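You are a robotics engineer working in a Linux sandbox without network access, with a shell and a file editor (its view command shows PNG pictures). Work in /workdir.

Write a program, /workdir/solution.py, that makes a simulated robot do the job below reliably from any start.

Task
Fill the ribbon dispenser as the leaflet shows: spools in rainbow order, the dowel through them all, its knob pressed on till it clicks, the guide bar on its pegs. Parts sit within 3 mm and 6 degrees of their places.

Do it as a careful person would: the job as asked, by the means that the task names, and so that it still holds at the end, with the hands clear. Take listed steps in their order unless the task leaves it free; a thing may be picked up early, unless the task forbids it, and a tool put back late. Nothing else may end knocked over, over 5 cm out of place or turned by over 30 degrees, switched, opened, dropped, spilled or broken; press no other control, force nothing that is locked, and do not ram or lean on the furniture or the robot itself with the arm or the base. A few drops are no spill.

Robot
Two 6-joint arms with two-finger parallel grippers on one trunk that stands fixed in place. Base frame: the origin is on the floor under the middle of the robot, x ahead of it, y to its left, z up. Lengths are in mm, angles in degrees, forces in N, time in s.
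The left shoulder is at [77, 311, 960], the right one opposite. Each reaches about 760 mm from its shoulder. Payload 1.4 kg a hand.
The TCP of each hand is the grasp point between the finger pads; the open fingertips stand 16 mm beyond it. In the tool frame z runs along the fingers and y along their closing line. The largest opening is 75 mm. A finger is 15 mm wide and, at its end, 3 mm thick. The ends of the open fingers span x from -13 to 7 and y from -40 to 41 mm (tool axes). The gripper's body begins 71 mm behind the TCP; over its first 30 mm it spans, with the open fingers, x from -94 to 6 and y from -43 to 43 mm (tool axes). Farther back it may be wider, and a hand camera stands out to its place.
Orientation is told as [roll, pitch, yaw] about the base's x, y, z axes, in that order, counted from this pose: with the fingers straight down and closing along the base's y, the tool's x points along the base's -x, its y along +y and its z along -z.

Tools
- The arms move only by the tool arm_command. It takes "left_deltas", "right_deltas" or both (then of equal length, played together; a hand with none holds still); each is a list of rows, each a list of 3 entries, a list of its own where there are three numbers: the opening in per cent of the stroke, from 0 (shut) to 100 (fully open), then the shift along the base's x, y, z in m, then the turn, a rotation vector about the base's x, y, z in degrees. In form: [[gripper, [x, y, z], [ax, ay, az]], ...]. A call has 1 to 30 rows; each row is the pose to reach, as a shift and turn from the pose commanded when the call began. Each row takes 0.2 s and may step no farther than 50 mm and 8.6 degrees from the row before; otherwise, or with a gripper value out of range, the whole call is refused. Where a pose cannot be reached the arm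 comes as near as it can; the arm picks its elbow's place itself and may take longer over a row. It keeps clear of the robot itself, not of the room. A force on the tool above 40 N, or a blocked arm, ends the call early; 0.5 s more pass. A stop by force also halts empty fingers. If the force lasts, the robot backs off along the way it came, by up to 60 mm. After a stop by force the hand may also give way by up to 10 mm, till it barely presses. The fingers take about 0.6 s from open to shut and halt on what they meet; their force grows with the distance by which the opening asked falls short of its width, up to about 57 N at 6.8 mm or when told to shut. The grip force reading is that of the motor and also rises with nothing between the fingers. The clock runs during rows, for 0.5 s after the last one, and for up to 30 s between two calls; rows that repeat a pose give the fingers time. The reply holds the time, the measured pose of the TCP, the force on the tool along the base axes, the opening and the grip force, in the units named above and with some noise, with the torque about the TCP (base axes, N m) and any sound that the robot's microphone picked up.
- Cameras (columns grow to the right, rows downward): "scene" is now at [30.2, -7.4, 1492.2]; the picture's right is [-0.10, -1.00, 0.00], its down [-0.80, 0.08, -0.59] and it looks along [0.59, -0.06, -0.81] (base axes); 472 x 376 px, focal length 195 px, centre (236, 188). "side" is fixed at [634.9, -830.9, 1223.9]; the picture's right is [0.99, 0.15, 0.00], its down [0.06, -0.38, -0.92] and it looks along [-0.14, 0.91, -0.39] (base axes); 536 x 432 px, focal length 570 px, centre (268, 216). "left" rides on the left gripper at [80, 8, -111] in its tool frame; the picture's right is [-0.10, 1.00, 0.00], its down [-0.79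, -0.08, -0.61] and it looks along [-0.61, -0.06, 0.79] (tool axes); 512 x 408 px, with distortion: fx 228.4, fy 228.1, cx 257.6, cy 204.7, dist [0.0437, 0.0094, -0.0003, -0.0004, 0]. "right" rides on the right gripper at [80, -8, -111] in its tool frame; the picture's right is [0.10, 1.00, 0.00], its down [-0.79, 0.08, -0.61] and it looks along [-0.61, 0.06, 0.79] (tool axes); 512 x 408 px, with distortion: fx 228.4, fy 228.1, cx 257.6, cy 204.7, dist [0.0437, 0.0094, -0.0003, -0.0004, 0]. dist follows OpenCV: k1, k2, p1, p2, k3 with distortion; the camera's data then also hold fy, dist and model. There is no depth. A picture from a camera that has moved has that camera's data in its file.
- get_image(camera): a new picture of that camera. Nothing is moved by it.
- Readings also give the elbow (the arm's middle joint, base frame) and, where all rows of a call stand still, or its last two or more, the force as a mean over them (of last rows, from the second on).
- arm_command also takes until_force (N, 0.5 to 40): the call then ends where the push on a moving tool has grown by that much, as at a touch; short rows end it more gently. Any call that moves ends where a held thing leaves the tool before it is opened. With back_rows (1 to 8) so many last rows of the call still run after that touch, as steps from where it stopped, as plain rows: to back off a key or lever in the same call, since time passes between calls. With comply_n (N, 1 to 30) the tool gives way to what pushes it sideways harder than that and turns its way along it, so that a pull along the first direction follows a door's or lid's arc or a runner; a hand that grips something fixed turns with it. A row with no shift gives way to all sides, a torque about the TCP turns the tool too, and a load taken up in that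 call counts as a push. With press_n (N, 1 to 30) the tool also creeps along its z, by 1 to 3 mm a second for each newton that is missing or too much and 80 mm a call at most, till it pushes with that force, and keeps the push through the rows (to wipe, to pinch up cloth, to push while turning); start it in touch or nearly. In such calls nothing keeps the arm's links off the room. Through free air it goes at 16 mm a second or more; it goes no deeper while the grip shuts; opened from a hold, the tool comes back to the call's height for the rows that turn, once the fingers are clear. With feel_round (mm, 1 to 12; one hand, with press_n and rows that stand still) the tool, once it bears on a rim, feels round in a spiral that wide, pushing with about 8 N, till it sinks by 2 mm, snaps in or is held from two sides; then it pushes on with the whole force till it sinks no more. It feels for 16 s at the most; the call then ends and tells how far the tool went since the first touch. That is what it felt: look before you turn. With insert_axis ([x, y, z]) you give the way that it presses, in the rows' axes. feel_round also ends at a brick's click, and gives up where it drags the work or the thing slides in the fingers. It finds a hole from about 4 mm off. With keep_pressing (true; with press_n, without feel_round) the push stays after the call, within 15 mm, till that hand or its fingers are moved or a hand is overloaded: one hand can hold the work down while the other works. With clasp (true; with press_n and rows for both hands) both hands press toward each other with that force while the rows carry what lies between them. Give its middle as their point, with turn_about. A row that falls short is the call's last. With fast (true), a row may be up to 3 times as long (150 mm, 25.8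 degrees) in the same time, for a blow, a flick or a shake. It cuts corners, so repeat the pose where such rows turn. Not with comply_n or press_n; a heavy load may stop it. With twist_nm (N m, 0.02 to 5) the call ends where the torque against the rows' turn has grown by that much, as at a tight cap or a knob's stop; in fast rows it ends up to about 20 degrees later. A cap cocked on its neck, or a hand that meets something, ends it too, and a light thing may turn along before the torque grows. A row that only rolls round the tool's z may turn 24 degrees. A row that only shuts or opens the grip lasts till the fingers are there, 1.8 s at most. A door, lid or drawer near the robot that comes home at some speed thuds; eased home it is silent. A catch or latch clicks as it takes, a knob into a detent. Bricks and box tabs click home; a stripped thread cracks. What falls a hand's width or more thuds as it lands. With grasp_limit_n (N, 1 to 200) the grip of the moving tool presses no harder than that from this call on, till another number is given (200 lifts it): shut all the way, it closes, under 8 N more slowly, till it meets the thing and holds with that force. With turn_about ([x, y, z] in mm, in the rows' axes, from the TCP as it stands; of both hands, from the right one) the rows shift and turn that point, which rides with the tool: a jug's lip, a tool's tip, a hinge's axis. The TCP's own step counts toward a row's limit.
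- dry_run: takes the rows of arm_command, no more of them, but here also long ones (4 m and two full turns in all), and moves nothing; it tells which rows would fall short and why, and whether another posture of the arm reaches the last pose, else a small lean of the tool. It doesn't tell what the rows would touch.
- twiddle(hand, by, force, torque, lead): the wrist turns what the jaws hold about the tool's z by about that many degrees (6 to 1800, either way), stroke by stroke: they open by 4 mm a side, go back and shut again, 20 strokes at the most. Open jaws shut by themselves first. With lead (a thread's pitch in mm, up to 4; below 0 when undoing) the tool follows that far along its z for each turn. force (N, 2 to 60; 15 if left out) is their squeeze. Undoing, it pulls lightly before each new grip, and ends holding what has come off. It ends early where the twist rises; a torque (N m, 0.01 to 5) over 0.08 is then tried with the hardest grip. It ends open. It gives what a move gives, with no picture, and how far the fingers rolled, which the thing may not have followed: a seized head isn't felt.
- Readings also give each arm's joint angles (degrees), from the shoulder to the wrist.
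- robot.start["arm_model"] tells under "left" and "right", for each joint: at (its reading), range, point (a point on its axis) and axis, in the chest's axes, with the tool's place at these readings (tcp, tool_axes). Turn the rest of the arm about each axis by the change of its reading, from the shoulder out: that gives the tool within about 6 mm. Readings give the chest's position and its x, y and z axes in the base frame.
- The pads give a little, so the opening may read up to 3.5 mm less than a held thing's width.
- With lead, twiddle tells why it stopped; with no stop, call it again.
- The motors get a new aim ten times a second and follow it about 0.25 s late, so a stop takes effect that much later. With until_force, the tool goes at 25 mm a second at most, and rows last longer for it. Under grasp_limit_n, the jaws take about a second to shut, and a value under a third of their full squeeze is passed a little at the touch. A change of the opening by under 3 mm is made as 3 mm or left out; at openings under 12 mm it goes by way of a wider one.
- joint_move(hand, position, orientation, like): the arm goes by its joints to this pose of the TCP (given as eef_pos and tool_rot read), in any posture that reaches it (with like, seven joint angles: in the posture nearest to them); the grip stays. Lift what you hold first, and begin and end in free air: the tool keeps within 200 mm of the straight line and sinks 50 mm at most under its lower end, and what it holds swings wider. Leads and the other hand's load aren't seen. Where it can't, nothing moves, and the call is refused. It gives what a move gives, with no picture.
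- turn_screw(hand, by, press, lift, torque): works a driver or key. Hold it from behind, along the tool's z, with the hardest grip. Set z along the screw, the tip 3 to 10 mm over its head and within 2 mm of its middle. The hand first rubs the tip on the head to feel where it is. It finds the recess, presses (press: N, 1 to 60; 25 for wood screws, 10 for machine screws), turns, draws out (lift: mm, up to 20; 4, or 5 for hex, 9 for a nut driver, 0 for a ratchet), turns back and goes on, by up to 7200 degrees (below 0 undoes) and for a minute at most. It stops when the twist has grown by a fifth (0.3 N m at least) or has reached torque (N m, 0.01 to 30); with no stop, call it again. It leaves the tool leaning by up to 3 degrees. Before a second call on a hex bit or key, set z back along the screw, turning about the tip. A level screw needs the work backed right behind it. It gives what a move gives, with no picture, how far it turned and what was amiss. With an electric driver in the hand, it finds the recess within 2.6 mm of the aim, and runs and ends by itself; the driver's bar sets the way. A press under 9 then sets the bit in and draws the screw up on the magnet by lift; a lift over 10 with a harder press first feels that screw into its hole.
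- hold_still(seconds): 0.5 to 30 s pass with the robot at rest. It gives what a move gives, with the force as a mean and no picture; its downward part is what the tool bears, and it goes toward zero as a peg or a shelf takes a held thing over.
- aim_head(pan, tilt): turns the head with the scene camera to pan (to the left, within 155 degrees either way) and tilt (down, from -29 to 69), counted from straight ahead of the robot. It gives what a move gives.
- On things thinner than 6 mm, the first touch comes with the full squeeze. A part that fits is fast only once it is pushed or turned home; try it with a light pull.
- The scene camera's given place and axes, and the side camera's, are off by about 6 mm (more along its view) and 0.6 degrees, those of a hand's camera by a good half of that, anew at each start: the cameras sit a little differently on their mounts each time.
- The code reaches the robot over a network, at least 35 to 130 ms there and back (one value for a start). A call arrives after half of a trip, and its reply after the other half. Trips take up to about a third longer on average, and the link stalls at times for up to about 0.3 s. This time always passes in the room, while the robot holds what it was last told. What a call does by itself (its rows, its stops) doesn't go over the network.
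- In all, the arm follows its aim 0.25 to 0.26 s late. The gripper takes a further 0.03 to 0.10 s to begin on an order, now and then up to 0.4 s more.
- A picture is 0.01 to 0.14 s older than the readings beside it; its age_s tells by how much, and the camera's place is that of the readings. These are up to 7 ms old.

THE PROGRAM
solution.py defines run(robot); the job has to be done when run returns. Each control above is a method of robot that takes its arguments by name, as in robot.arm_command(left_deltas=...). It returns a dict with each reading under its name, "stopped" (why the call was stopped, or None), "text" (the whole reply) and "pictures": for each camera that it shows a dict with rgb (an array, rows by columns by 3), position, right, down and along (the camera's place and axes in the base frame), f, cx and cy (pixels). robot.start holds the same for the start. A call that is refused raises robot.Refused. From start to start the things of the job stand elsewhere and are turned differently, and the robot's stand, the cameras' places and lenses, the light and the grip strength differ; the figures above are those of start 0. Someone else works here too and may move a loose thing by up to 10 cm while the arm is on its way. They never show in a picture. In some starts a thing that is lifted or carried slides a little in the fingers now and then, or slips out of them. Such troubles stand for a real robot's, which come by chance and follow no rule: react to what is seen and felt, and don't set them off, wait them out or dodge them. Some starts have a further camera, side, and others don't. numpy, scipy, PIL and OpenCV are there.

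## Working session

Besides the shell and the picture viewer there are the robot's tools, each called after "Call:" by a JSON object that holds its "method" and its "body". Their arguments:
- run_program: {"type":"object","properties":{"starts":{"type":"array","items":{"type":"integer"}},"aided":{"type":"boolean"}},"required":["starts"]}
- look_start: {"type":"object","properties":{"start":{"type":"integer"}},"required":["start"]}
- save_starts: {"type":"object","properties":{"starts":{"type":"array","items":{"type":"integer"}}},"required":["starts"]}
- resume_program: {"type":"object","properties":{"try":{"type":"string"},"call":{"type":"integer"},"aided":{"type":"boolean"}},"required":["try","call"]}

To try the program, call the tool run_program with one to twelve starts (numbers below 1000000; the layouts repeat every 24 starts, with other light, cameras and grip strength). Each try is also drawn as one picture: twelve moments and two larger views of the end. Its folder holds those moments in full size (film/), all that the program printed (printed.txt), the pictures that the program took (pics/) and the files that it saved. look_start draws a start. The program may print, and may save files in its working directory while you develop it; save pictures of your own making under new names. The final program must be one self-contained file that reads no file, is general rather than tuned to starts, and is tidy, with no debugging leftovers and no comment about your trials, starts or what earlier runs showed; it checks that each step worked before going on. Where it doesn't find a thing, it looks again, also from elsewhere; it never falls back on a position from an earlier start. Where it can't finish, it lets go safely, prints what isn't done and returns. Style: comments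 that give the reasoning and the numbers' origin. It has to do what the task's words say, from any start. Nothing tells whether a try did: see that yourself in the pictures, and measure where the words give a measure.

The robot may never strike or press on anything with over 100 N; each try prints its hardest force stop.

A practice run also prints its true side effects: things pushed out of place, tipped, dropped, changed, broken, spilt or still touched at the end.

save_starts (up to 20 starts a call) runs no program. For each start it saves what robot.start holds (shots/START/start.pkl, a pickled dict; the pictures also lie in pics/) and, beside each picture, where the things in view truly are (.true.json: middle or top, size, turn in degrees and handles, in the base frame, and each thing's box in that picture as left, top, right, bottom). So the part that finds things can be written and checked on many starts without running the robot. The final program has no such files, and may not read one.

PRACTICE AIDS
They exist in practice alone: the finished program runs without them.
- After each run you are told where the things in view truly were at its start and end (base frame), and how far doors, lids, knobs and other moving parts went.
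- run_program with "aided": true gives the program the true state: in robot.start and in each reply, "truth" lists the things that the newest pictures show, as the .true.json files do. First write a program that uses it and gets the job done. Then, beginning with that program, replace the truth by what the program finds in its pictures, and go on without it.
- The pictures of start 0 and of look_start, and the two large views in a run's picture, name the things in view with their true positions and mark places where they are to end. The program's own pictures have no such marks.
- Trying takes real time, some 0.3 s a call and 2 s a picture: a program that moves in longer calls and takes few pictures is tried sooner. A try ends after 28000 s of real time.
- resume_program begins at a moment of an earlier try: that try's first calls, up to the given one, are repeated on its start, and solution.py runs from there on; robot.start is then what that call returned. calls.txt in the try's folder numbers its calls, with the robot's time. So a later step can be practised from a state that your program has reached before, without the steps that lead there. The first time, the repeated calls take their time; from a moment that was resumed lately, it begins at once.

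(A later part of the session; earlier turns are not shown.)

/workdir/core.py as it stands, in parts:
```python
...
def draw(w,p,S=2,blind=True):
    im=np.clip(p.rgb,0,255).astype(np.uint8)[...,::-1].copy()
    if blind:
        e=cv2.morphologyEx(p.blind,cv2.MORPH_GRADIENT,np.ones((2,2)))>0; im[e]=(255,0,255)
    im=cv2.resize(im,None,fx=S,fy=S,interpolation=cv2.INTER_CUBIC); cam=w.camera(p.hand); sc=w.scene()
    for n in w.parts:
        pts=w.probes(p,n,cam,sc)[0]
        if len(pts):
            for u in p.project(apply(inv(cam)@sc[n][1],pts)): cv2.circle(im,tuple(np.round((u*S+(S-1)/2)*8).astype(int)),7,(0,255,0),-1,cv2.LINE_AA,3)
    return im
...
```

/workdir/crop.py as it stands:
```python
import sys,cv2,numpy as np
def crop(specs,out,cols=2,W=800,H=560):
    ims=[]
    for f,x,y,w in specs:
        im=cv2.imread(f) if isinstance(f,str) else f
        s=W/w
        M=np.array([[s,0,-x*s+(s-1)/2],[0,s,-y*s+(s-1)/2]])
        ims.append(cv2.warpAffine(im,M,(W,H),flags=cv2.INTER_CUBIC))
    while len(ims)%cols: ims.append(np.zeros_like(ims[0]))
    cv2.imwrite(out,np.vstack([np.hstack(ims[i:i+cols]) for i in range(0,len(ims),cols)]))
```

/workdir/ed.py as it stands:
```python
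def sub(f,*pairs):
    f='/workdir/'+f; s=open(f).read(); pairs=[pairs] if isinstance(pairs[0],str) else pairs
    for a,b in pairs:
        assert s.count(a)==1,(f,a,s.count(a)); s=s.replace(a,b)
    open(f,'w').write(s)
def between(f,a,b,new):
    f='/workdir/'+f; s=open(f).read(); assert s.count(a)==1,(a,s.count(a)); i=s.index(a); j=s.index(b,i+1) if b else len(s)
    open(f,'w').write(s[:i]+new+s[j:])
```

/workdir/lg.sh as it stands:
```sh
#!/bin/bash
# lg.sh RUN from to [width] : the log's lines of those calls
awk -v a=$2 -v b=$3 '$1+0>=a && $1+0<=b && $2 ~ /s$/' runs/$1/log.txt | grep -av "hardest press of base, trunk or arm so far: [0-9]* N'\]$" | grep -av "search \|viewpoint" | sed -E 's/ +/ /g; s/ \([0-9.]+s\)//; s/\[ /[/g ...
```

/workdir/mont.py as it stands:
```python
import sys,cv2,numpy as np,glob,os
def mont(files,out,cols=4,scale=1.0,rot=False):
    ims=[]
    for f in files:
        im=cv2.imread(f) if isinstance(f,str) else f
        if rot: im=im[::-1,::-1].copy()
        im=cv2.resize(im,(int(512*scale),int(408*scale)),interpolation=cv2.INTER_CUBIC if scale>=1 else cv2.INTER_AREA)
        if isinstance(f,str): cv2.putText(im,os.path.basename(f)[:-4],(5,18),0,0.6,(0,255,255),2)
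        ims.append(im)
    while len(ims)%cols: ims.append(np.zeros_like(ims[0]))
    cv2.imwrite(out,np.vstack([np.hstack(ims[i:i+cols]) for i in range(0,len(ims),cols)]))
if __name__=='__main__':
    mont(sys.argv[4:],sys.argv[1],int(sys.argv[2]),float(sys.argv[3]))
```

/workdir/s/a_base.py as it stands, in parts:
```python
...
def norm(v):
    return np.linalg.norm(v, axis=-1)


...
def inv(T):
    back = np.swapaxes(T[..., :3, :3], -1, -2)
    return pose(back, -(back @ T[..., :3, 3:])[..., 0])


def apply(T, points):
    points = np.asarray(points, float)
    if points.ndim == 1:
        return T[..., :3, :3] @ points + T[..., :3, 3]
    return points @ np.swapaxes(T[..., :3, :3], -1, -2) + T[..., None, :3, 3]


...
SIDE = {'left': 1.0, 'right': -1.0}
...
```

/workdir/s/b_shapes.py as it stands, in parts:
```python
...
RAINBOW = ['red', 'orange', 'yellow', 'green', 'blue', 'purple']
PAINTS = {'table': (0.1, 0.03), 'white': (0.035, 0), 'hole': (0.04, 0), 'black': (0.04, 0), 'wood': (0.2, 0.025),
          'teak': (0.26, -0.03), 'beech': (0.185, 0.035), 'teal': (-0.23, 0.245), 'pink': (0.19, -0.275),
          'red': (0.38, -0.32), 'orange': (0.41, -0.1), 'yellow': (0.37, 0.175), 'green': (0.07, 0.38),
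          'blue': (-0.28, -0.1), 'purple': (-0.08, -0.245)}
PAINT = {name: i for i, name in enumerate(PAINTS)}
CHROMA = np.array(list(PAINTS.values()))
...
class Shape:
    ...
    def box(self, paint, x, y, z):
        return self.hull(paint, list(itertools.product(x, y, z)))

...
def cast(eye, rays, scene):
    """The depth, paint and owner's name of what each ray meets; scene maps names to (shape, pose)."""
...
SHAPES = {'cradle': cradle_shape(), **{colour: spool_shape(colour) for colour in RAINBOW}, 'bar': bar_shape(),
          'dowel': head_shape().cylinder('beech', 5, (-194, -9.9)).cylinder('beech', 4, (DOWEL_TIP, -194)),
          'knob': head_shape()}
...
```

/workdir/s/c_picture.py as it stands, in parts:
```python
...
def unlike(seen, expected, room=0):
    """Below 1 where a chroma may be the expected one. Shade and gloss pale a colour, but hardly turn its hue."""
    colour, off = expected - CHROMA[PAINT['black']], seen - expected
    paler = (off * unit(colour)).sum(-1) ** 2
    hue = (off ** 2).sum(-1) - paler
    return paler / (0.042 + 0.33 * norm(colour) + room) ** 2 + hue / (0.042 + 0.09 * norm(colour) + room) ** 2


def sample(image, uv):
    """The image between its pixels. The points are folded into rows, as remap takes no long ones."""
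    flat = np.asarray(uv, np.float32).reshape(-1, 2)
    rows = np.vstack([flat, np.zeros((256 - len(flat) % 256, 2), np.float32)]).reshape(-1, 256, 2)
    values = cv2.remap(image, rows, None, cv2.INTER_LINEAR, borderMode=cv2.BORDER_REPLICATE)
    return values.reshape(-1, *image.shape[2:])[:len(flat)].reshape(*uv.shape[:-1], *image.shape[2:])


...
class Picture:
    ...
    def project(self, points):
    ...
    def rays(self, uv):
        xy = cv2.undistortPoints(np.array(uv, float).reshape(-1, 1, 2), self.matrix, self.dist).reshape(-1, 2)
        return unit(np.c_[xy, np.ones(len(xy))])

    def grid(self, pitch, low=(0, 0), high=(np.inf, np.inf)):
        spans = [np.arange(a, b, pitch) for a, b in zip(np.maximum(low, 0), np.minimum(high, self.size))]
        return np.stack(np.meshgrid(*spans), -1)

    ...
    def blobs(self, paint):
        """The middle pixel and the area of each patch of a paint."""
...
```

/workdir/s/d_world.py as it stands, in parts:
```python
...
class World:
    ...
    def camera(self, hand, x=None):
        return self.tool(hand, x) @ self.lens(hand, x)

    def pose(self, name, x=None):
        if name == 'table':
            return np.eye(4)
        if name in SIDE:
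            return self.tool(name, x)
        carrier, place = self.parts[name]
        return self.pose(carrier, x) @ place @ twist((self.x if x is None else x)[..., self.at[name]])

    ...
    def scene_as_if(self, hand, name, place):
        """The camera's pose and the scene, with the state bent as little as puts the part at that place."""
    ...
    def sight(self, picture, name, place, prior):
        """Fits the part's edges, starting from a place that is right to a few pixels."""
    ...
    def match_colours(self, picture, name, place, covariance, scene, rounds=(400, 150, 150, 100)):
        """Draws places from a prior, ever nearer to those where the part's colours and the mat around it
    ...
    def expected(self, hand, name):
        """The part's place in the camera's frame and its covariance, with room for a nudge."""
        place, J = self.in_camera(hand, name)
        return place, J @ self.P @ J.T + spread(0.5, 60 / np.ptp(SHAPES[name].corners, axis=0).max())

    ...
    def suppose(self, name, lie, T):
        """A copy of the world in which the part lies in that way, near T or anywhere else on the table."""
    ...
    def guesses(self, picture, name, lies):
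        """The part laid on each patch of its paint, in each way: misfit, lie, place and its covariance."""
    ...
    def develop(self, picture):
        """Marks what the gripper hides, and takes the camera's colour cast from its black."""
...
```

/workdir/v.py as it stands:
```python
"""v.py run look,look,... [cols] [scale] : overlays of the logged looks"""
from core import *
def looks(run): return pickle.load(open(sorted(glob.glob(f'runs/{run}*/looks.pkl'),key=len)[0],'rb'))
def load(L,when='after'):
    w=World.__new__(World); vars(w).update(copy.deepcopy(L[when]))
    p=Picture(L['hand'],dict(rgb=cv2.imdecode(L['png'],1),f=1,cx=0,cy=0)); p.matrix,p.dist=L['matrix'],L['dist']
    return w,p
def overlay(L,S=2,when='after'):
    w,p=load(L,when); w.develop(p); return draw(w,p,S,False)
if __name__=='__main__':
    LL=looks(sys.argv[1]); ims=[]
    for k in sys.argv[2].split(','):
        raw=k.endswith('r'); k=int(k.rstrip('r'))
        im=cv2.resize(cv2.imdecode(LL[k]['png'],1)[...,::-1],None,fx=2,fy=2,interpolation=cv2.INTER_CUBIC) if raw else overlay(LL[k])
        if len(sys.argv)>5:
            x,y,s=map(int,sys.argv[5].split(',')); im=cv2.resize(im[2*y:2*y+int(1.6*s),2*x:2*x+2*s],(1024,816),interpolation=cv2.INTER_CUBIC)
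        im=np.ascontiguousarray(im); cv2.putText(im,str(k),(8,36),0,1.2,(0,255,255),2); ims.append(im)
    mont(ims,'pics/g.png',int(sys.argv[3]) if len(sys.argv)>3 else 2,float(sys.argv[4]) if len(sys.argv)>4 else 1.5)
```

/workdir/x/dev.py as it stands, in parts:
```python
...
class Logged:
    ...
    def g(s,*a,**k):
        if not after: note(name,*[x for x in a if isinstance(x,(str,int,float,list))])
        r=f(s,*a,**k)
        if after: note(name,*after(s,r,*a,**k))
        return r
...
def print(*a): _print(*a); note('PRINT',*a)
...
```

View /workdir/pics/g.png

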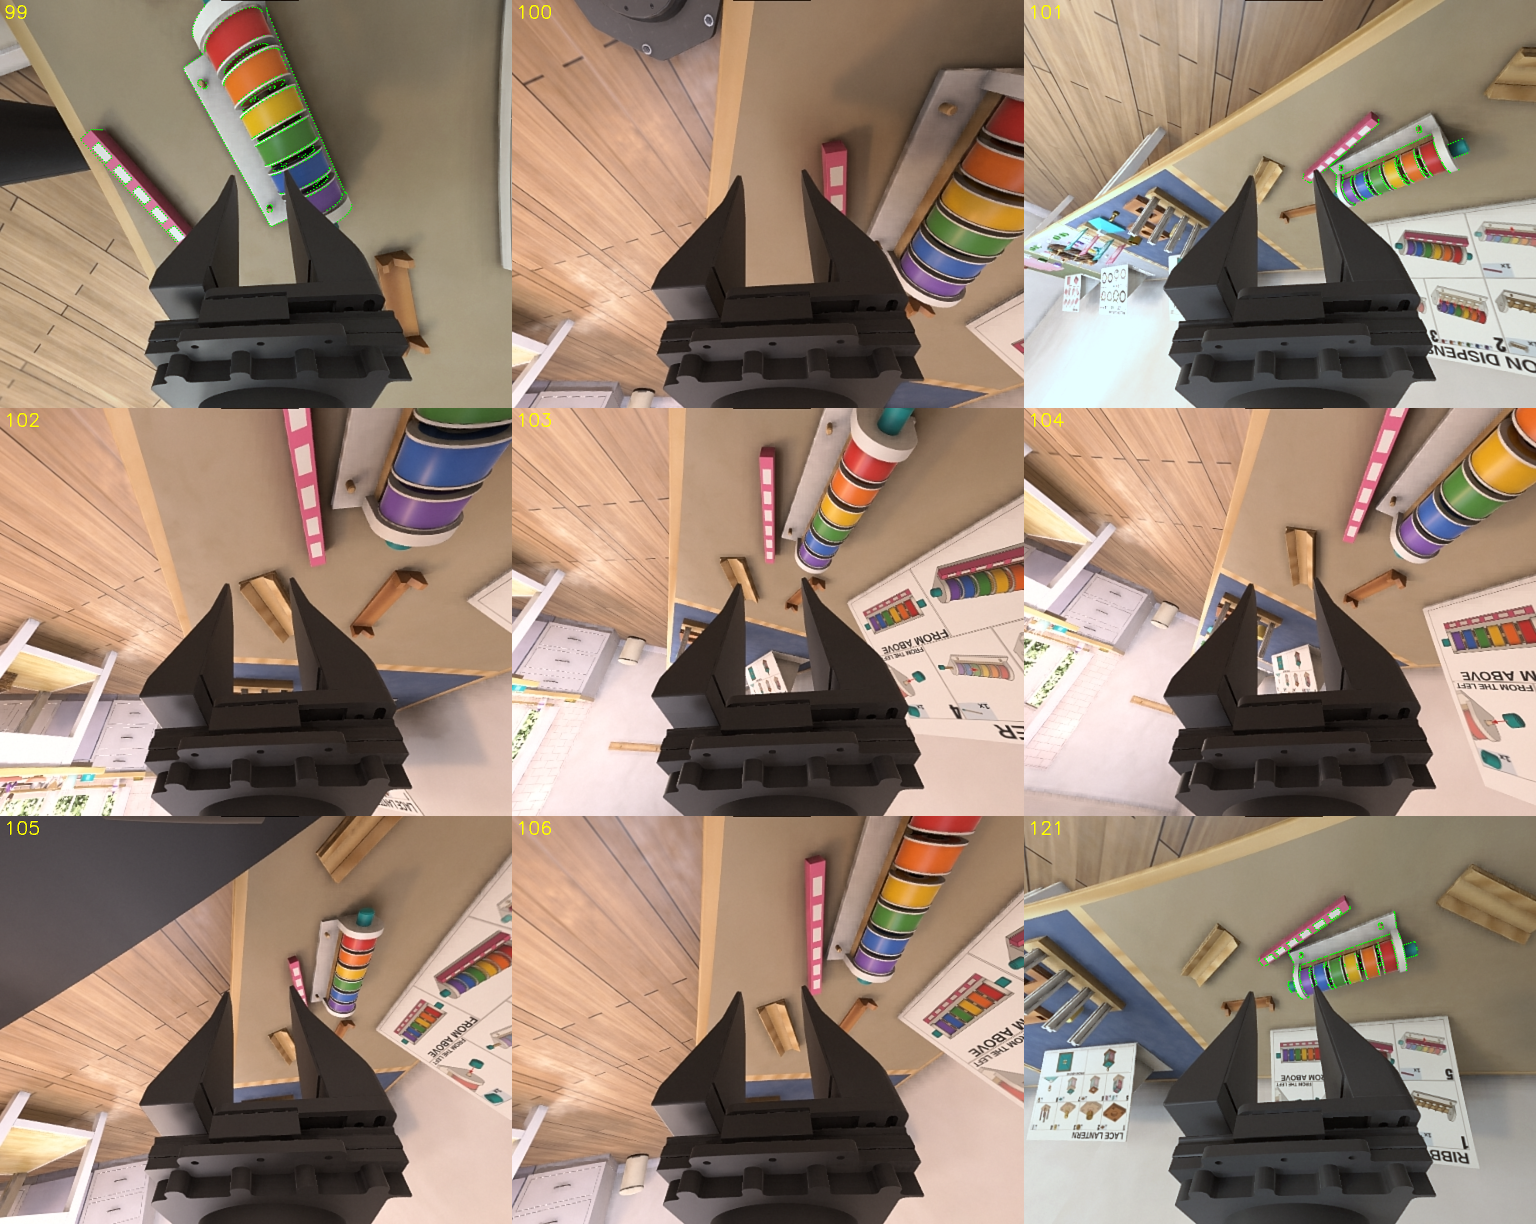

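```bash
cd /workdir && cat > /tmp/q.py <<'E'
from v import *
LL=looks('022_start102')
for k in (101,102,103,104,106,119,121):
    w,p=load(LL[k],'after'); w.develop(p); w.misses['bar']=2; t=LL[-1]['truth']
    print('look',k,'blobs',[(m.round().tolist(),int(a)) for m,a in zip(*p.blobs('pink')) if a>20])
    G=sorted(w.guesses(p,'bar',[0,1]),key=lambda g:g[0])
    for misfit,lie,T,place,doubt in G[:4]:
        P=w.camera(p.hand)@place; out=[round(misfit,2),lie,P[:3,3].round(0),np.degrees(np.arctan2(P[1,0],P[0,0])).round()]
        world=w.suppose('bar',lie,T)
        for share in (0.5,0.1):
            scene=world.scene_as_if(p.hand,'bar',place)[1]; place,misfit=w.match_colours(p,'bar',place,share*doubt,scene,(150,100,80))
        s=world.sight(p,'bar',place,world.expected(p.hand,'bar')); P=w.camera(p.hand)@s.place
        print('   ',*out,'->',round(misfit,2),s.count,round(s.share,2),P[:3,3].round(0),np.degrees(np.arctan2(P[1,0],P[0,0])).round())
print(LL[121]['truth']['bar'])
E
python3 - < /tmp/q.py
```

```text
look 101 blobs [([320.0, 144.0], 896), ([409.0, 162.0], 58), ([487.0, 234.0], 207), ([414.0, 239.0], 386)]
    0.37 1 [449. 273. 748.] 168.0 -> 0.34 48 0.67 [452. 274. 748.] 169.0
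    0.44 0 [424. 275. 750.] -15.0 -> 0.4 103 0.62 [422. 278. 750.] -12.0
    0.45 0 [415. 280. 749.] 169.0 -> 0.39 97 0.6 [422. 278. 750.] 168.0
    0.47 1 [447. 267. 748.] -8.0 -> 0.39 75 0.37 [452. 273. 748.] -11.0
look 102 blobs [([308.0, 75.0], 2129)]
    0.49 1 [432. 273. 749.] 170.0 -> 0.38 82 0.06 [291. 306. 748.] 167.0
    0.49 0 [402. 260. 750.] 124.0 -> 0.49 60 0.07 [382. 312. 750.] 131.0
    0.49 0 [391. 274. 751.] 70.0 -> 0.43 159 0.0 [458. 272. 750.] 80.0
    0.5 0 [381. 248. 750.] 55.0 -> 0.38 160 0.0 [458. 272. 750.] 40.0
look 103 blobs [([258.0, 87.0], 893), ([353.0, 58.0], 199), ([470.0, 156.0], 797)]
    0.49 1 [482. 594. 748.] 30.0 -> 0.36 1 0 [441. 577. 748.] 32.0
    0.5 0 [586. 664. 750.] 18.0 -> 1 0 0 [585. 676. 751.] 21.0
    0.5 0 [544. 649. 749.] 20.0 -> 1 0 0 [544. 649. 749.] 20.0
    0.51 0 [560. 668. 750.] 116.0 -> 1 0 0 [501. 710. 751.] 109.0
look 104 blobs [([352.0, 62.0], 1433), ([506.0, 203.0], 68), ([488.0, 206.0], 39), ([472.0, 209.0], 29), ([458.0, 212.0], 24), ([446.0, 214.0], 22)]
    0.49 0 [370. 251. 750.] 90.0 -> 0.38 9 0 [373. 233. 749.] 86.0
    0.49 0 [371. 276. 750.] 119.0 -> 0.43 190 0.03 [436. 281. 750.] 126.0
    0.5 0 [347. 265. 751.] 52.0 -> 1 6 0 [339. 267. 751.] 56.0
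    0.5 0 [385. 266. 749.] 56.0 -> 0.45 5 0 [360. 274. 749.] 70.0
look 106 blobs [([303.0, 100.0], 1746), ([506.0, 125.0], 135), ([465.0, 162.0], 37), ([456.0, 170.0], 29), ([446.0, 178.0], 28), ([438.0, 186.0], 24)]
    0.5 0 [374. 292. 749.] 135.0 -> 0.49 131 0.08 [363. 296. 750.] 148.0
    0.5 1 [371. 288. 749.] -25.0 -> 0.41 62 0.26 [331. 295. 748.] -11.0
    0.51 0 [394. 285. 751.] -10.0 -> 0.51 139 0.62 [367. 290. 750.] -12.0
    0.52 1 [376. 285. 748.] -43.0 -> 0.48 72 0.08 [343. 302. 748.] -28.0
look 119 blobs [([441.0, 16.0], 156), ([314.0, 81.0], 1278), ([508.0, 136.0], 50), ([464.0, 166.0], 29), ([453.0, 173.0], 26), ([434.0, 184.0], 23)]
    0.5 1 [378. 290. 748.] 172.0 -> 0.48 49 0.35 [367. 288. 748.] 169.0
    0.5 1 [330. 307. 748.] 69.0 -> 0.33 63 0.06 [420. 279. 748.] 79.0
    0.52 1 [337. 332. 747.] -96.0 -> 0.33 117 0.03 [420. 281. 748.] -98.0
    0.52 0 [360. 291. 750.] -13.0 -> 0.49 124 0.58 [367. 290. 750.] -12.0
look 121 blobs [([283.0, 113.0], 1042), ([404.0, 229.0], 130), ([360.0, 232.0], 90)]
    0.38 0 [447. 275. 749.] 169.0 -> 0.31 113 0.98 [449. 273. 750.] 168.0
    0.42 0 [451. 273. 751.] -11.0 -> 0.27 115 0.98 [449. 273. 750.] -12.0
    0.44 1 [453. 274. 749.] 169.0 -> 0.35 63 0.81 [450. 272. 748.] 168.0
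    0.53 1 [429. 279. 747.] 169.0 -> 0.39 56 0.61 [444. 274. 748.] 168.0
{'name': 'guide bar', 'centre': [448.0, 280.0, 750.0], 'size': [184.0, 16.0, 20.0], 'yaw': -10.0, 'tilt': 0, 'foot_top_z': [740.0, 760.0]}
```

```bash
cd /workdir && cat > /tmp/q.py <<'E'
from v import *
import collections
def paints(w,p,names=('bar',)):
    uv=p.grid(1.0); cam=w.camera(p.hand); sc=w.scene(); box=p.project(apply(inv(cam)@w.pose('bar'),SHAPES['bar'].corners)); uv=p.grid(1.0,box.min(0)-8,box.max(0)+8)
    if uv.size<100: return {}
    d,paint,own=cast(cam[:3,3],p.rays(uv)@cam[:3,:3].T,sc); sh=uv.shape[:2]; out={}
    ch=sample(p.chroma,uv); bl=sample(p.blind,uv); li=sample(p.light,uv)
    near=cv2.dilate((own=='bar').reshape(sh).astype(np.uint8),np.ones((11,11)))>0
    for nm,m in (('pink',(own=='bar')&(paint==PAINT['pink'])),('white',(own=='bar')&(paint==PAINT['white'])),('table',(own=='table')&near.ravel())):
        m=(cv2.erode(m.reshape(sh).astype(np.uint8),np.ones((3,3)))>0)&(bl==0)
        if m.sum()>10: out[nm]=(np.median(ch[m],0),np.mean(np.minimum(unlike(ch[m],CHROMA[PAINT[nm]]),1)))
    return out
for run in sorted(glob.glob('runs/022_*')):
    LL=looks(run[5:]); acc=collections.defaultdict(list)
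    for L in LL[::2]:
        if 'bar' in L['after']['parts'] and L['after']['misses']['bar']==0 and L['after']['parts']['bar'][0]=='table':
            w,p=load(L); w.develop(p)
            if norm(w.camera(p.hand)[:3,3]-w.pose('bar')[:3,3])<400:
                for k,v in paints(w,p).items(): acc[p.hand,k].append([*v[0],v[1]])
    for h in SIDE: print(run[-3:],h[0],*['%s %s'%(k,np.median(acc[h,k],0).round(2)) for k in('pink','white','table') if acc[h,k]])
E
python3 - < /tmp/q.py
```

```text
100 l pink [ 0.18 -0.27  0.46] white [-0.03  0.    1.  ] table [0.07 0.   0.56]
100 r pink [ 0.19 -0.3   0.18] white [0.01 0.01 0.41] table [0.11 0.   0.54]
101 l pink [ 0.22 -0.27  0.41] white [-0.   0.   0.8] table [0.1  0.   0.56]
101 r pink [ 0.16 -0.28  0.21] white [0.01 0.01 0.53] table [ 0.13 -0.01  0.76]
102 l pink [ 0.21 -0.29  0.35] white [-0.01  0.01  0.96] table [0.11 0.   0.58]
102 r pink [ 0.18 -0.3   0.15] white [0.02 0.01 0.32] table [0.11 0.   0.5 ]
103 l pink [ 0.22 -0.29  0.36] white [-0.03  0.01  1.  ] table [0.09 0.   0.46]
103 r pink [ 0.19 -0.31  0.12] white [0.02 0.   0.26] table [0.11 0.01 0.41]
104 l pink [ 0.14 -0.27  0.39] white [0.01 0.   0.51] table [ 0.09 -0.01  0.7 ]
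104 r pink [ 0.15 -0.28  0.39] white [0.   0.   0.66] table [ 0.12 -0.01  0.77]
105 l pink [ 0.22 -0.27  0.4 ] white [-0.01  0.    1.  ] table [0.09 0.01 0.58]
105 r pink [ 0.16 -0.28  0.21] white [0.01 0.01 0.5 ] table [ 0.13 -0.    0.65]
106 l pink [ 0.12 -0.25  0.6 ] white [-0.02  0.01  1.  ] table [0.07 0.   0.64]
106 r pink [ 0.19 -0.28  0.31] white [-0.01  0.03  1.  ] table [0.11 0.   0.47]
107 l pink [ 0.17 -0.25  0.42] white [0.   0.01 0.6 ] table [ 0.1  -0.    0.51]
107 r pink [ 0.19 -0.29  0.16] white [0.02 0.01 0.32] table [ 0.11 -0.01  0.67]
108 l pink [ 0.22 -0.27  0.32] white [-0.01  0.    0.87] table [0.1  0.01 0.39]
108 r pink [ 0.19 -0.27  0.27] white [0.02 0.01 0.23] table [ 0.14 -0.01  0.85]
109 l pink [ 0.13 -0.25  0.58] white [-0.01  0.    0.99] table [0.1  0.   0.51]
109 r pink [ 0.15 -0.25  0.33] white [-0.02  0.01  0.99] table [0.1  0.   0.39]
110 l pink [ 0.24 -0.3   0.43] white [0.02 0.   0.24] table [0.11 0.   0.52]
110 r pink [ 0.19 -0.28  0.2 ] white [0.02 0.01 0.23] table [0.12 0.   0.66]
111 l pink [ 0.19 -0.27  0.37] white [-0.    0.    0.76] table [ 0.08 -0.    0.57]
111 r pink [ 0.16 -0.28  0.28] white [0.   0.01 0.59] table [ 0.12 -0.    0.62]
```

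```bash
cd /workdir && cat > /tmp/q.py <<'E'
from v import *
import collections
def paints(w,p):
    uv=p.grid(1.5); cam=w.camera(p.hand); sc=w.scene(); R=p.rays(uv)@cam[:3,:3].T
    d,paint,own=cast(cam[:3,3],R,sc); sh=uv.shape[:2]; out={}
    ch=sample(p.chroma,uv); bl=sample(p.blind,uv); 
    part=np.isin(own,list(SHAPES)).reshape(sh).astype(np.uint8); dil=lambda m,k: cv2.dilate(m.reshape(sh).astype(np.uint8),np.ones((k,k)))>0
    tab=(own=='table').reshape(sh)
    M={'near':tab&dil(part,9),'ring':tab&dil(part,25)&~dil(part,11),'nearbar':tab&dil(own=='bar',9),'label':(own=='bar')&(paint==PAINT['white']),'cwhite':(own=='cradle')&(paint==PAINT['white']),
       'swhite':np.isin(own,RAINBOW)&(paint==PAINT['white']),**{k:(paint==PAINT[k]) for k in PAINTS if k not in('table','white','black')}}
    for nm,m in M.items():
        m=(cv2.erode(m.reshape(sh).astype(np.uint8),np.ones((3,3)))>0)&(bl==0)&(d.reshape(sh)<450)
        if m.sum()>12: out[nm]=np.median(ch[m],0)
    return out
rows=[]
for run in sorted(glob.glob('runs/02[12]_*')):
    LL=looks(run[5:])
    for L in LL[3::9]:
        w,p=load(L); w.develop(p); o=paints(w,p); o['run']=run; rows.append(o)
pickle.dump(rows,open('/tmp/paints.pkl','wb'))
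for k in ['near','ring','nearbar','label','cwhite','swhite',*PAINTS]:
    a=np.array([r[k] for r in rows if k in r and 'ring' in r]); b=np.array([r[k]-r['ring'] for r in rows if k in r and 'ring' in r])
    if len(a): print('%-8s'%k,len(a),'model',PAINTS.get(k),'median',np.median(a,0).round(3).tolist(),'sd',a.std(0).round(3).tolist(),' vs mat',np.median(b,0).round(3).tolist(),'sd',b.std(0).round(3).tolist())
E
time python3 - < /tmp/q.py
```

```text
near     286 model None median [0.09399999678134918, 0.02199999988079071] sd [0.01600000075995922, 0.006000000052154064]  vs mat [0.0020000000949949026, -0.0020000000949949026] sd [0.006000000052154064, 0.003000000026077032]
ring     286 model None median [0.09300000220537186, 0.024000000208616257] sd [0.014999999664723873, 0.004999999888241291]  vs mat [0.0, 0.0] sd [0.0, 0.0]
nearbar  179 model None median [0.10100000351667404, 0.006000000052154064] sd [0.020999999716877937, 0.010999999940395355]  vs mat [0.007000000216066837, -0.017999999225139618] sd [0.01600000075995922, 0.009999999776482582]
label    152 model None median [0.0, 0.00800000037997961] sd [0.01899999938905239, 0.006000000052154064]  vs mat [-0.09099999815225601, -0.01600000075995922] sd [0.014999999664723873, 0.007000000216066837]
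cwhite   233 model None median [0.01899999938905239, 0.00800000037997961] sd [0.024000000208616257, 0.004999999888241291]  vs mat [-0.07500000298023224, -0.014999999664723873] sd [0.02500000037252903, 0.004999999888241291]
swhite   216 model None median [0.052000001072883606, 0.00800000037997961] sd [0.02800000086426735, 0.00800000037997961]  vs mat [-0.03200000151991844, -0.01600000075995922] sd [0.03200000151991844, 0.008999999612569809]
hole     22 model (0.04, 0) median [0.05999999865889549, 0.009999999776482582] sd [0.03099999949336052, 0.01899999938905239]  vs mat [-0.02199999988079071, -0.013000000268220901] sd [0.03400000184774399, 0.019999999552965164]
wood     263 model (0.2, 0.025) median [0.1809999942779541, 0.028999999165534973] sd [0.019999999552965164, 0.007000000216066837]  vs mat [0.08699999749660492, 0.004000000189989805] sd [0.020999999716877937, 0.007000000216066837]
teak     135 model (0.26, -0.03) median [0.24400000274181366, -0.023000000044703484] sd [0.039000000804662704, 0.014000000432133675]  vs mat [0.15000000596046448, -0.04800000041723251] sd [0.03999999910593033, 0.014999999664723873]
beech    131 model (0.185, 0.035) median [0.17900000512599945, 0.03099999949336052] sd [0.02800000086426735, 0.014999999664723873]  vs mat [0.08699999749660492, 0.007000000216066837] sd [0.02500000037252903, 0.013000000268220901]
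teal     195 model (-0.23, 0.245) median [-0.24300000071525574, 0.25200000405311584] sd [0.04399999976158142, 0.03400000184774399]  vs mat [-0.3370000123977661, 0.2280000001192093] sd [0.04899999871850014, 0.032999999821186066]
pink     175 model (0.19, -0.275) median [0.17599999904632568, -0.27799999713897705] sd [0.03799999877810478, 0.03200000151991844]  vs mat [0.07599999755620956, -0.3019999861717224] sd [0.04100000113248825, 0.03200000151991844]
red      135 model (0.38, -0.32) median [0.382999986410141, -0.34200000762939453] sd [0.061000000685453415, 0.054999999701976776]  vs mat [0.296999990940094, -0.3659999966621399] sd [0.05700000002980232, 0.0560000017285347]
orange   143 model (0.41, -0.1) median [0.4050000011920929, -0.10000000149011612] sd [0.05000000074505806, 0.020999999716877937]  vs mat [0.3149999976158142, -0.125] sd [0.04600000008940697, 0.020999999716877937]
yellow   147 model (0.37, 0.175) median [0.36399999260902405, 0.1679999977350235] sd [0.0560000017285347, 0.03799999877810478]  vs mat [0.27799999713897705, 0.1420000046491623] sd [0.052000001072883606, 0.03700000047683716]
green    153 model (0.07, 0.38) median [0.05299999937415123, 0.38600000739097595] sd [0.01899999938905239, 0.07800000160932541]  vs mat [-0.03799999877810478, 0.3610000014305115] sd [0.019999999552965164, 0.07800000160932541]
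blue     154 model (-0.28, -0.1) median [-0.28600001335144043, -0.10100000351667404] sd [0.0430000014603138, 0.012000000104308128]  vs mat [-0.37599998712539673, -0.125] sd [0.04699999839067459, 0.012000000104308128]
purple   135 model (-0.08, -0.245) median [-0.10700000077486038, -0.26499998569488525] sd [0.02800000086426735, 0.02800000086426735]  vs mat [-0.19900000095367432, -0.2879999876022339] sd [0.03200000151991844, 0.028999999165534973]
real	3m49.821s
user	3m56.837s
sys	0m3.132s
```

```bash
cd /workdir && ./lg.sh 022_start103 243 256 170; ./lg.sh 022_start106 219 226 170;  ./lg.sh 022_start106 252 275 150 | grep -v "park\|slide"; python3 - <<'E'
import pickle
for n,name,kw,r in pickle.load(open('runs/022_start103/log.pkl','rb')):
    if 249<=n<=254 and name=='arm_command': print(n,len(kw.get('left_deltas',[])),r['stopped'],r['left_eef_pos'],r['left_opening'],r.get('heard'),r['left_gripper_force'])
E
```

```text
243 662s close_on left bar 16 0
243 662s approach left bar
246 670s look#86 l ('bar',) cra 0.85/154, bar 0.76/228
247 674s slide l err [-0.8 0.8 -0.7] 0.2° F [-0.1 -0.3 0.1]
248 674s look#87 l ('bar',) cra 0.76/131, bar 0.94/194
249 676s slide l err [-1.9 -0.1 -1.5] 0.3° F [0.5 -0.1 0. ]
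250 678s set_grip l 0 -> 15.2
251 680s REPLY ['stopped in row 7 (left hand): the held thing left the tool; the commanded pose is now the measured one']
252 681s PRINT bar: the bar slipped out of the left hand
254 686s look#88 l ('bar',) cra 0.83/126, kno 0.91/22 MISS bar m:bar2
256 690s look#89 l ('bar',) cra 0.80/137, kno 0.88/25 MISS bar m:bar2
219 499s look#76 r ('dowel',) cra 0.93/70, dow 0.89/28 m:bar2
219 499s CHECKPOINT knob
219 499s PRINT knob [0. 0.] at 499s
221 505s look#77 l ('bar',) cra 0.85/183, kno 1.00/43 MISS bar m:bar2
223 511s look#78 l ('bar',) cra 0.87/127, kno 1.00/33 MISS bar m:bar2
225 518s look#79 l ('bar',) cra 0.86/36, kno 1.00/24 MISS bar m:bar2
252 596s look#92 l ('bar',) cra 0.83/150, kno 1.00/42 MISS bar m:bar2
252 596s PRINT bar: not found: bar
254 603s look#93 l ('bar',) cra 0.85/117, kno 1.00/29 MISS bar m:bar2
256 610s look#94 l ('bar',) cra 0.87/101, kno 1.00/28 MISS bar m:bar2
258 616s look#95 l ('bar',) cra 0.62/56, kno 1.00/19 MISS bar m:bar2
260 622s look#96 l ('bar',) MISS bar m:bar2
262 629s look#97 l ('bar',) cra 0.91/92, MISS bar m:bar2
264 634s look#98 l ('bar',) cra 0.64/64, MISS bar m:bar2
266 642s look#99 l ('bar',) MISS bar m:bar2
268 646s look#100 l ('bar',) cra 0.65/75, MISS bar m:bar2
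270 654s look#101 l ('bar',) MISS bar m:bar2
272 660s look#102 l ('bar',) cra 0.81/77, MISS bar m:bar2
274 667s look#103 r ('bar',) dow 0.97/37 MISS bar m:bar2
249 5 None [347.5, 248.6, 760.9] 27.7 None 0.1
250 1 None [347.8, 248.5, 760.8] 15.2 None 55.1
251 7 stopped in row 7 (left hand): the held thing left the tool; the commanded pose is now the measured one [348.0, 248.6, 806.1] 0.0 None 42.6
252 5 None [347.9, 248.8, 805.9] 0.0 None 42.1
253 11 None [278.8, 342.2, 958.6] 0.0 None 41.8
```

```bash
cd /workdir && grep -a "look#" runs/022_start106/log.txt | grep -a "bar" | head -42 | sed -E 's/ +/ /g; s/(red|ora|yel|gre|blu|pur|dow|kno) [0-9.]+\/[0-9]+( ![0-9]+)?,? ?//g' | cut -c1-90 | awk 'NR<22'; cat > /tmp/q.py <<'E'
from v import *
LL=looks('022_start106'); last=None
for i,L in enumerate(LL):
    t=L['truth'].get('bar'); 
    if t and t['centre']!=last and i<108: print(i,t['centre'],t['yaw']); last=t['centre']
E
python3 - < /tmp/q.py
```

```text
 2 12s look#2 r cra 0.89/221, bar 0.78/119, (26.3s)
 4 22s look#3 r cra 0.93/272, bar 0.99/165, (14.9s)
 6 30s look#4 l bar 0.95/42, (9.4s)
 11 44s look#6 r ('red',) cra 0.84/120, bar 0.61/70, m:orange2 (2.9s)
 16 54s look#7 r ('cradle',) cra 0.97/238, bar 0.99/152, m:orange2 (2.2s)
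 18 57s look#8 r ('cradle', 'red') cra 0.87/230, bar 0.92/124, m:orange2 (2.6s)
 23 64s look#9 r ('red',) cra 0.87/236, bar 0.93/149, m:orange2 (3.4s)
 25 68s look#10 l ('orange',) cra 0.72/146, bar 0.89/112, (7.7s)
 36 96s look#13 l ('cradle',) cra 0.84/289, bar 0.96/109, (4.3s)
 38 100s look#14 l ('cradle',) cra 0.94/189, bar 0.86/156, (6.4s)
 40 103s look#15 l ('cradle', 'orange') cra 0.85/142, bar 0.72/166 (4.2s)
 45 111s look#16 l ('orange',) cra 0.76/223, bar 0.82/183 (4.9s)
 47 118s look#17 l ('yellow',) cra 0.54/83, bar 0.62/85 (6.5s)
 49 121s look#18 l ('yellow',) cra 0.55/60, bar 0.59/63, MISS yellow (14.5s)
 54 133s look#19 l ('cradle',) cra 0.95/177, bar 0.82/111, (5.0s)
 56 137s look#20 l ('cradle', 'yellow') cra 0.96/130, bar 0.58/123, (2.4s)
 61 144s look#21 l ('yellow',) cra 0.79/228, bar 0.61/151, (5.1s)
 63 154s look#22 l ('green',) cra 0.83/100, bar 1.00/35, (6.0s)
 65 157s look#23 l ('green',) cra 0.81/100, bar 0.97/29, (5.0s)
 70 166s look#24 l ('cradle',) cra 0.82/158, bar 0.93/82, (3.2s)
 72 169s look#25 l ('cradle', 'green') cra 0.88/81, bar 0.61/83, MISS green (3.6s)
2 [453.0, 49.0, 750.0] -80.0
```

```bash
cd /workdir && grep -a "look#" runs/022_start106/log.txt | grep -a "bar" | sed -E 's/ +/ /g; s/(red|ora|yel|gre|blu|pur|dow|kno) [0-9.]+\/[0-9]+( ![0-9]+)?,? ?//g' | cut -c1-90 | grep -a -m1 -B6 -A2 "m:bar"; cat > /tmp/q.py <<'E'
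from v import *
LL=looks('022_start106')
print([(i,L['after']['misses']['bar']) for i,L in enumerate(LL) if L['after']['misses']['bar']!=L['before']['misses']['bar']])
E
python3 - < /tmp/q.py
```

```text
 97 222s look#32 r ('purple',) cra 1.00/36, bar 0.71/41 (2.1s)
104 234s look#34 r ('cradle',) cra 0.91/146, bar 1.00/55 (5.4s)
106 237s look#35 r ('cradle', 'purple') cra 0.92/88, bar 1.00/29 (6.2s)
111 245s look#36 r ('purple',) cra 0.84/136, bar 1.00/20 (6.0s)
113 249s look#37 r ('green',) cra 0.98/101, bar 0.99/189 (2.3s)
115 253s look#38 r ('purple',) cra 0.87/110, bar 1.00/105 (3.5s)
194 448s look#65 l ('cradle',) cra 0.66/67 m:bar1 (4.3s)
196 451s look#66 l ('knob',) cra 0.54/61 MISS knob m:bar1 (1.8s)
198 456s look#67 r ('cradle', 'knob') cra 0.91/142, bar 0.99/124 !15, (4.3s)
[(65, 1), (67, 0), (71, 1), (73, 2), (105, 0)]
```

```bash
cd /workdir && python3 v.py 022_start106 65,71,73,77r,78r,93r 3 1.0
```

```text
Traceback (most recent call last):
  File "/workdir/v.py", line 14, in <module>
    im=cv2.resize(cv2.imdecode(LL[k]['png'],1)[...,::-1],None,fx=2,fy=2,interpolation=cv2.INTER_CUBIC) if raw else overlay(LL[k])
                                                                                                                   ~~~~~~~^^^^^^^
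  File "/workdir/v.py", line 9, in overlay
    w,p=load(L,when); w.develop(p); return draw(w,p,S,False)
                                           ~~~~^^^^^^^^^^^^^
  File "/workdir/core.py", line 13, in draw
    pts=w.probes(p,n,cam,sc)[0]
        ~~~~~~~~^^^^^^^^^^^^
  File "/workdir/s/d_world.py", line 253, in probes
    place = inv(camera) @ scene[name][1]
                          ~~~~~^^^^^^
KeyError: 'bar'
```

View /workdir/pics/g.png

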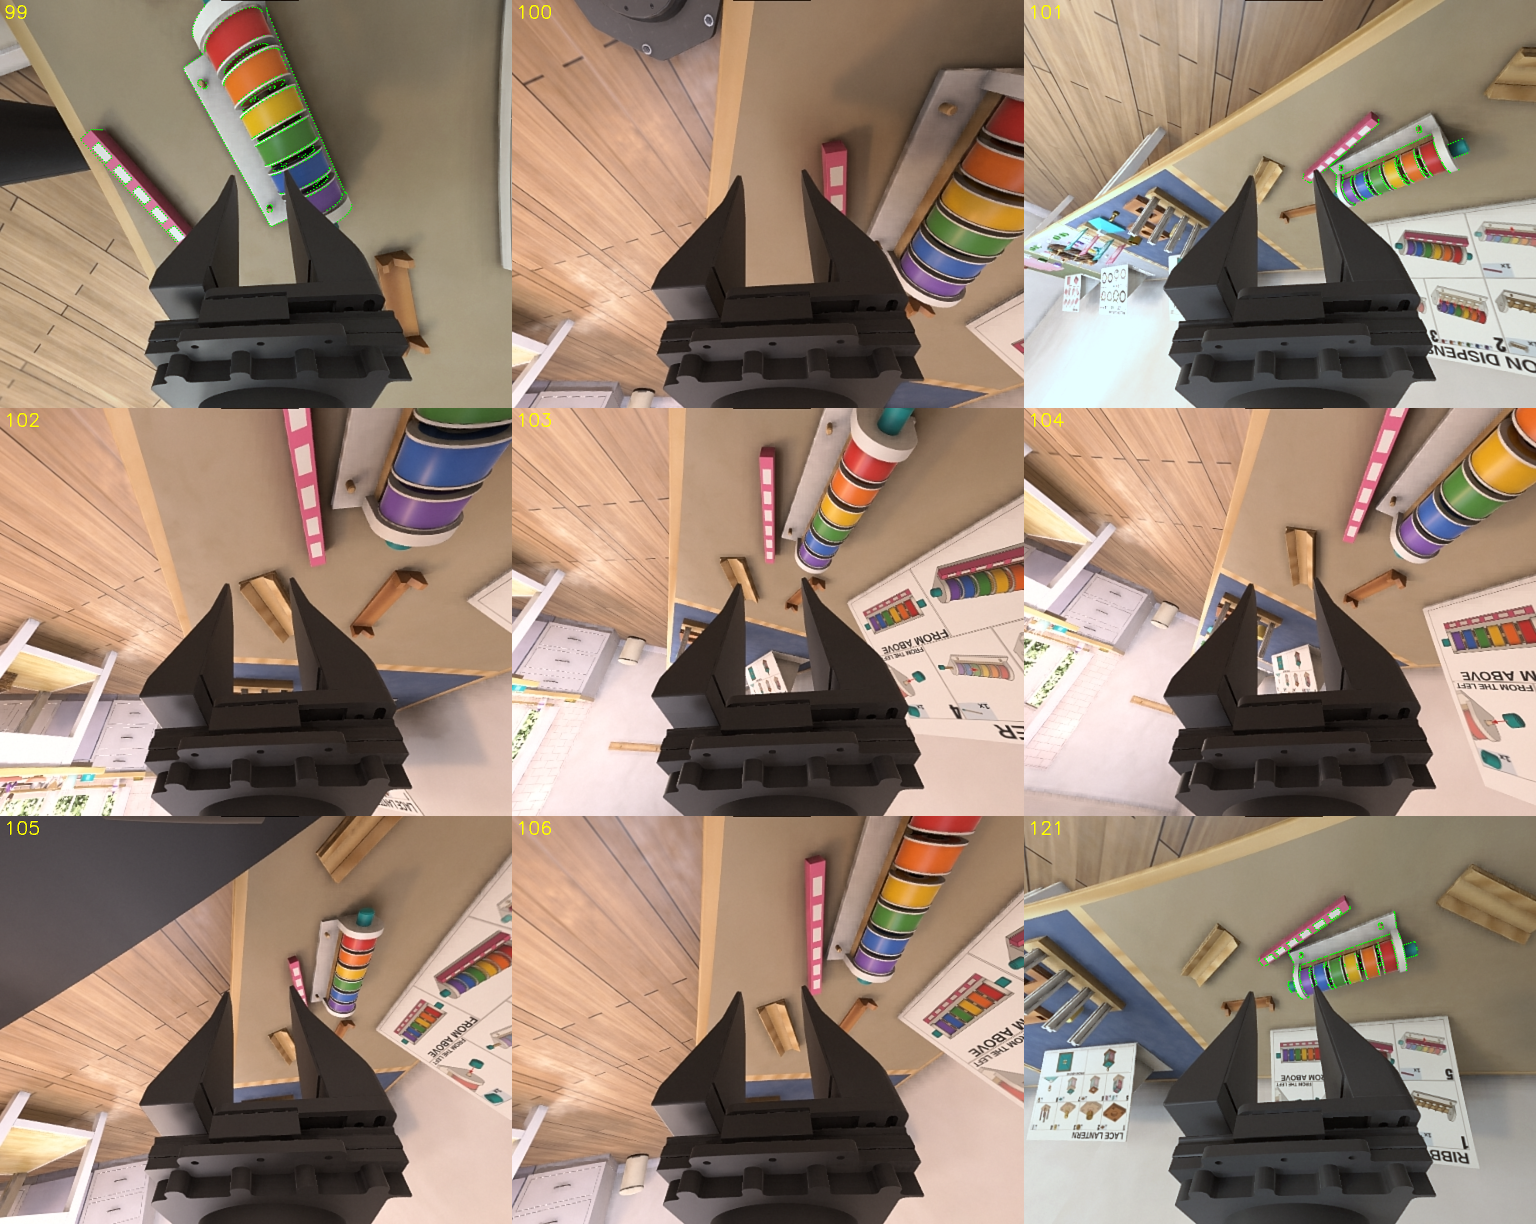

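```bash
cd /workdir && sed -i 's/    for n in w.parts:\n        pts=w.probes/XX/' core.py && python3 - <<'E'
from ed import *
sub('core.py',"    for n in w.parts:\n        pts=w.probes","    for n in filter(w.knows,w.parts):\n        pts=w.probes")
E
python3 v.py 022_start106 65,71,73r,77r,78r,93r 3 1.0 && echo ok
```

```text
ok
```

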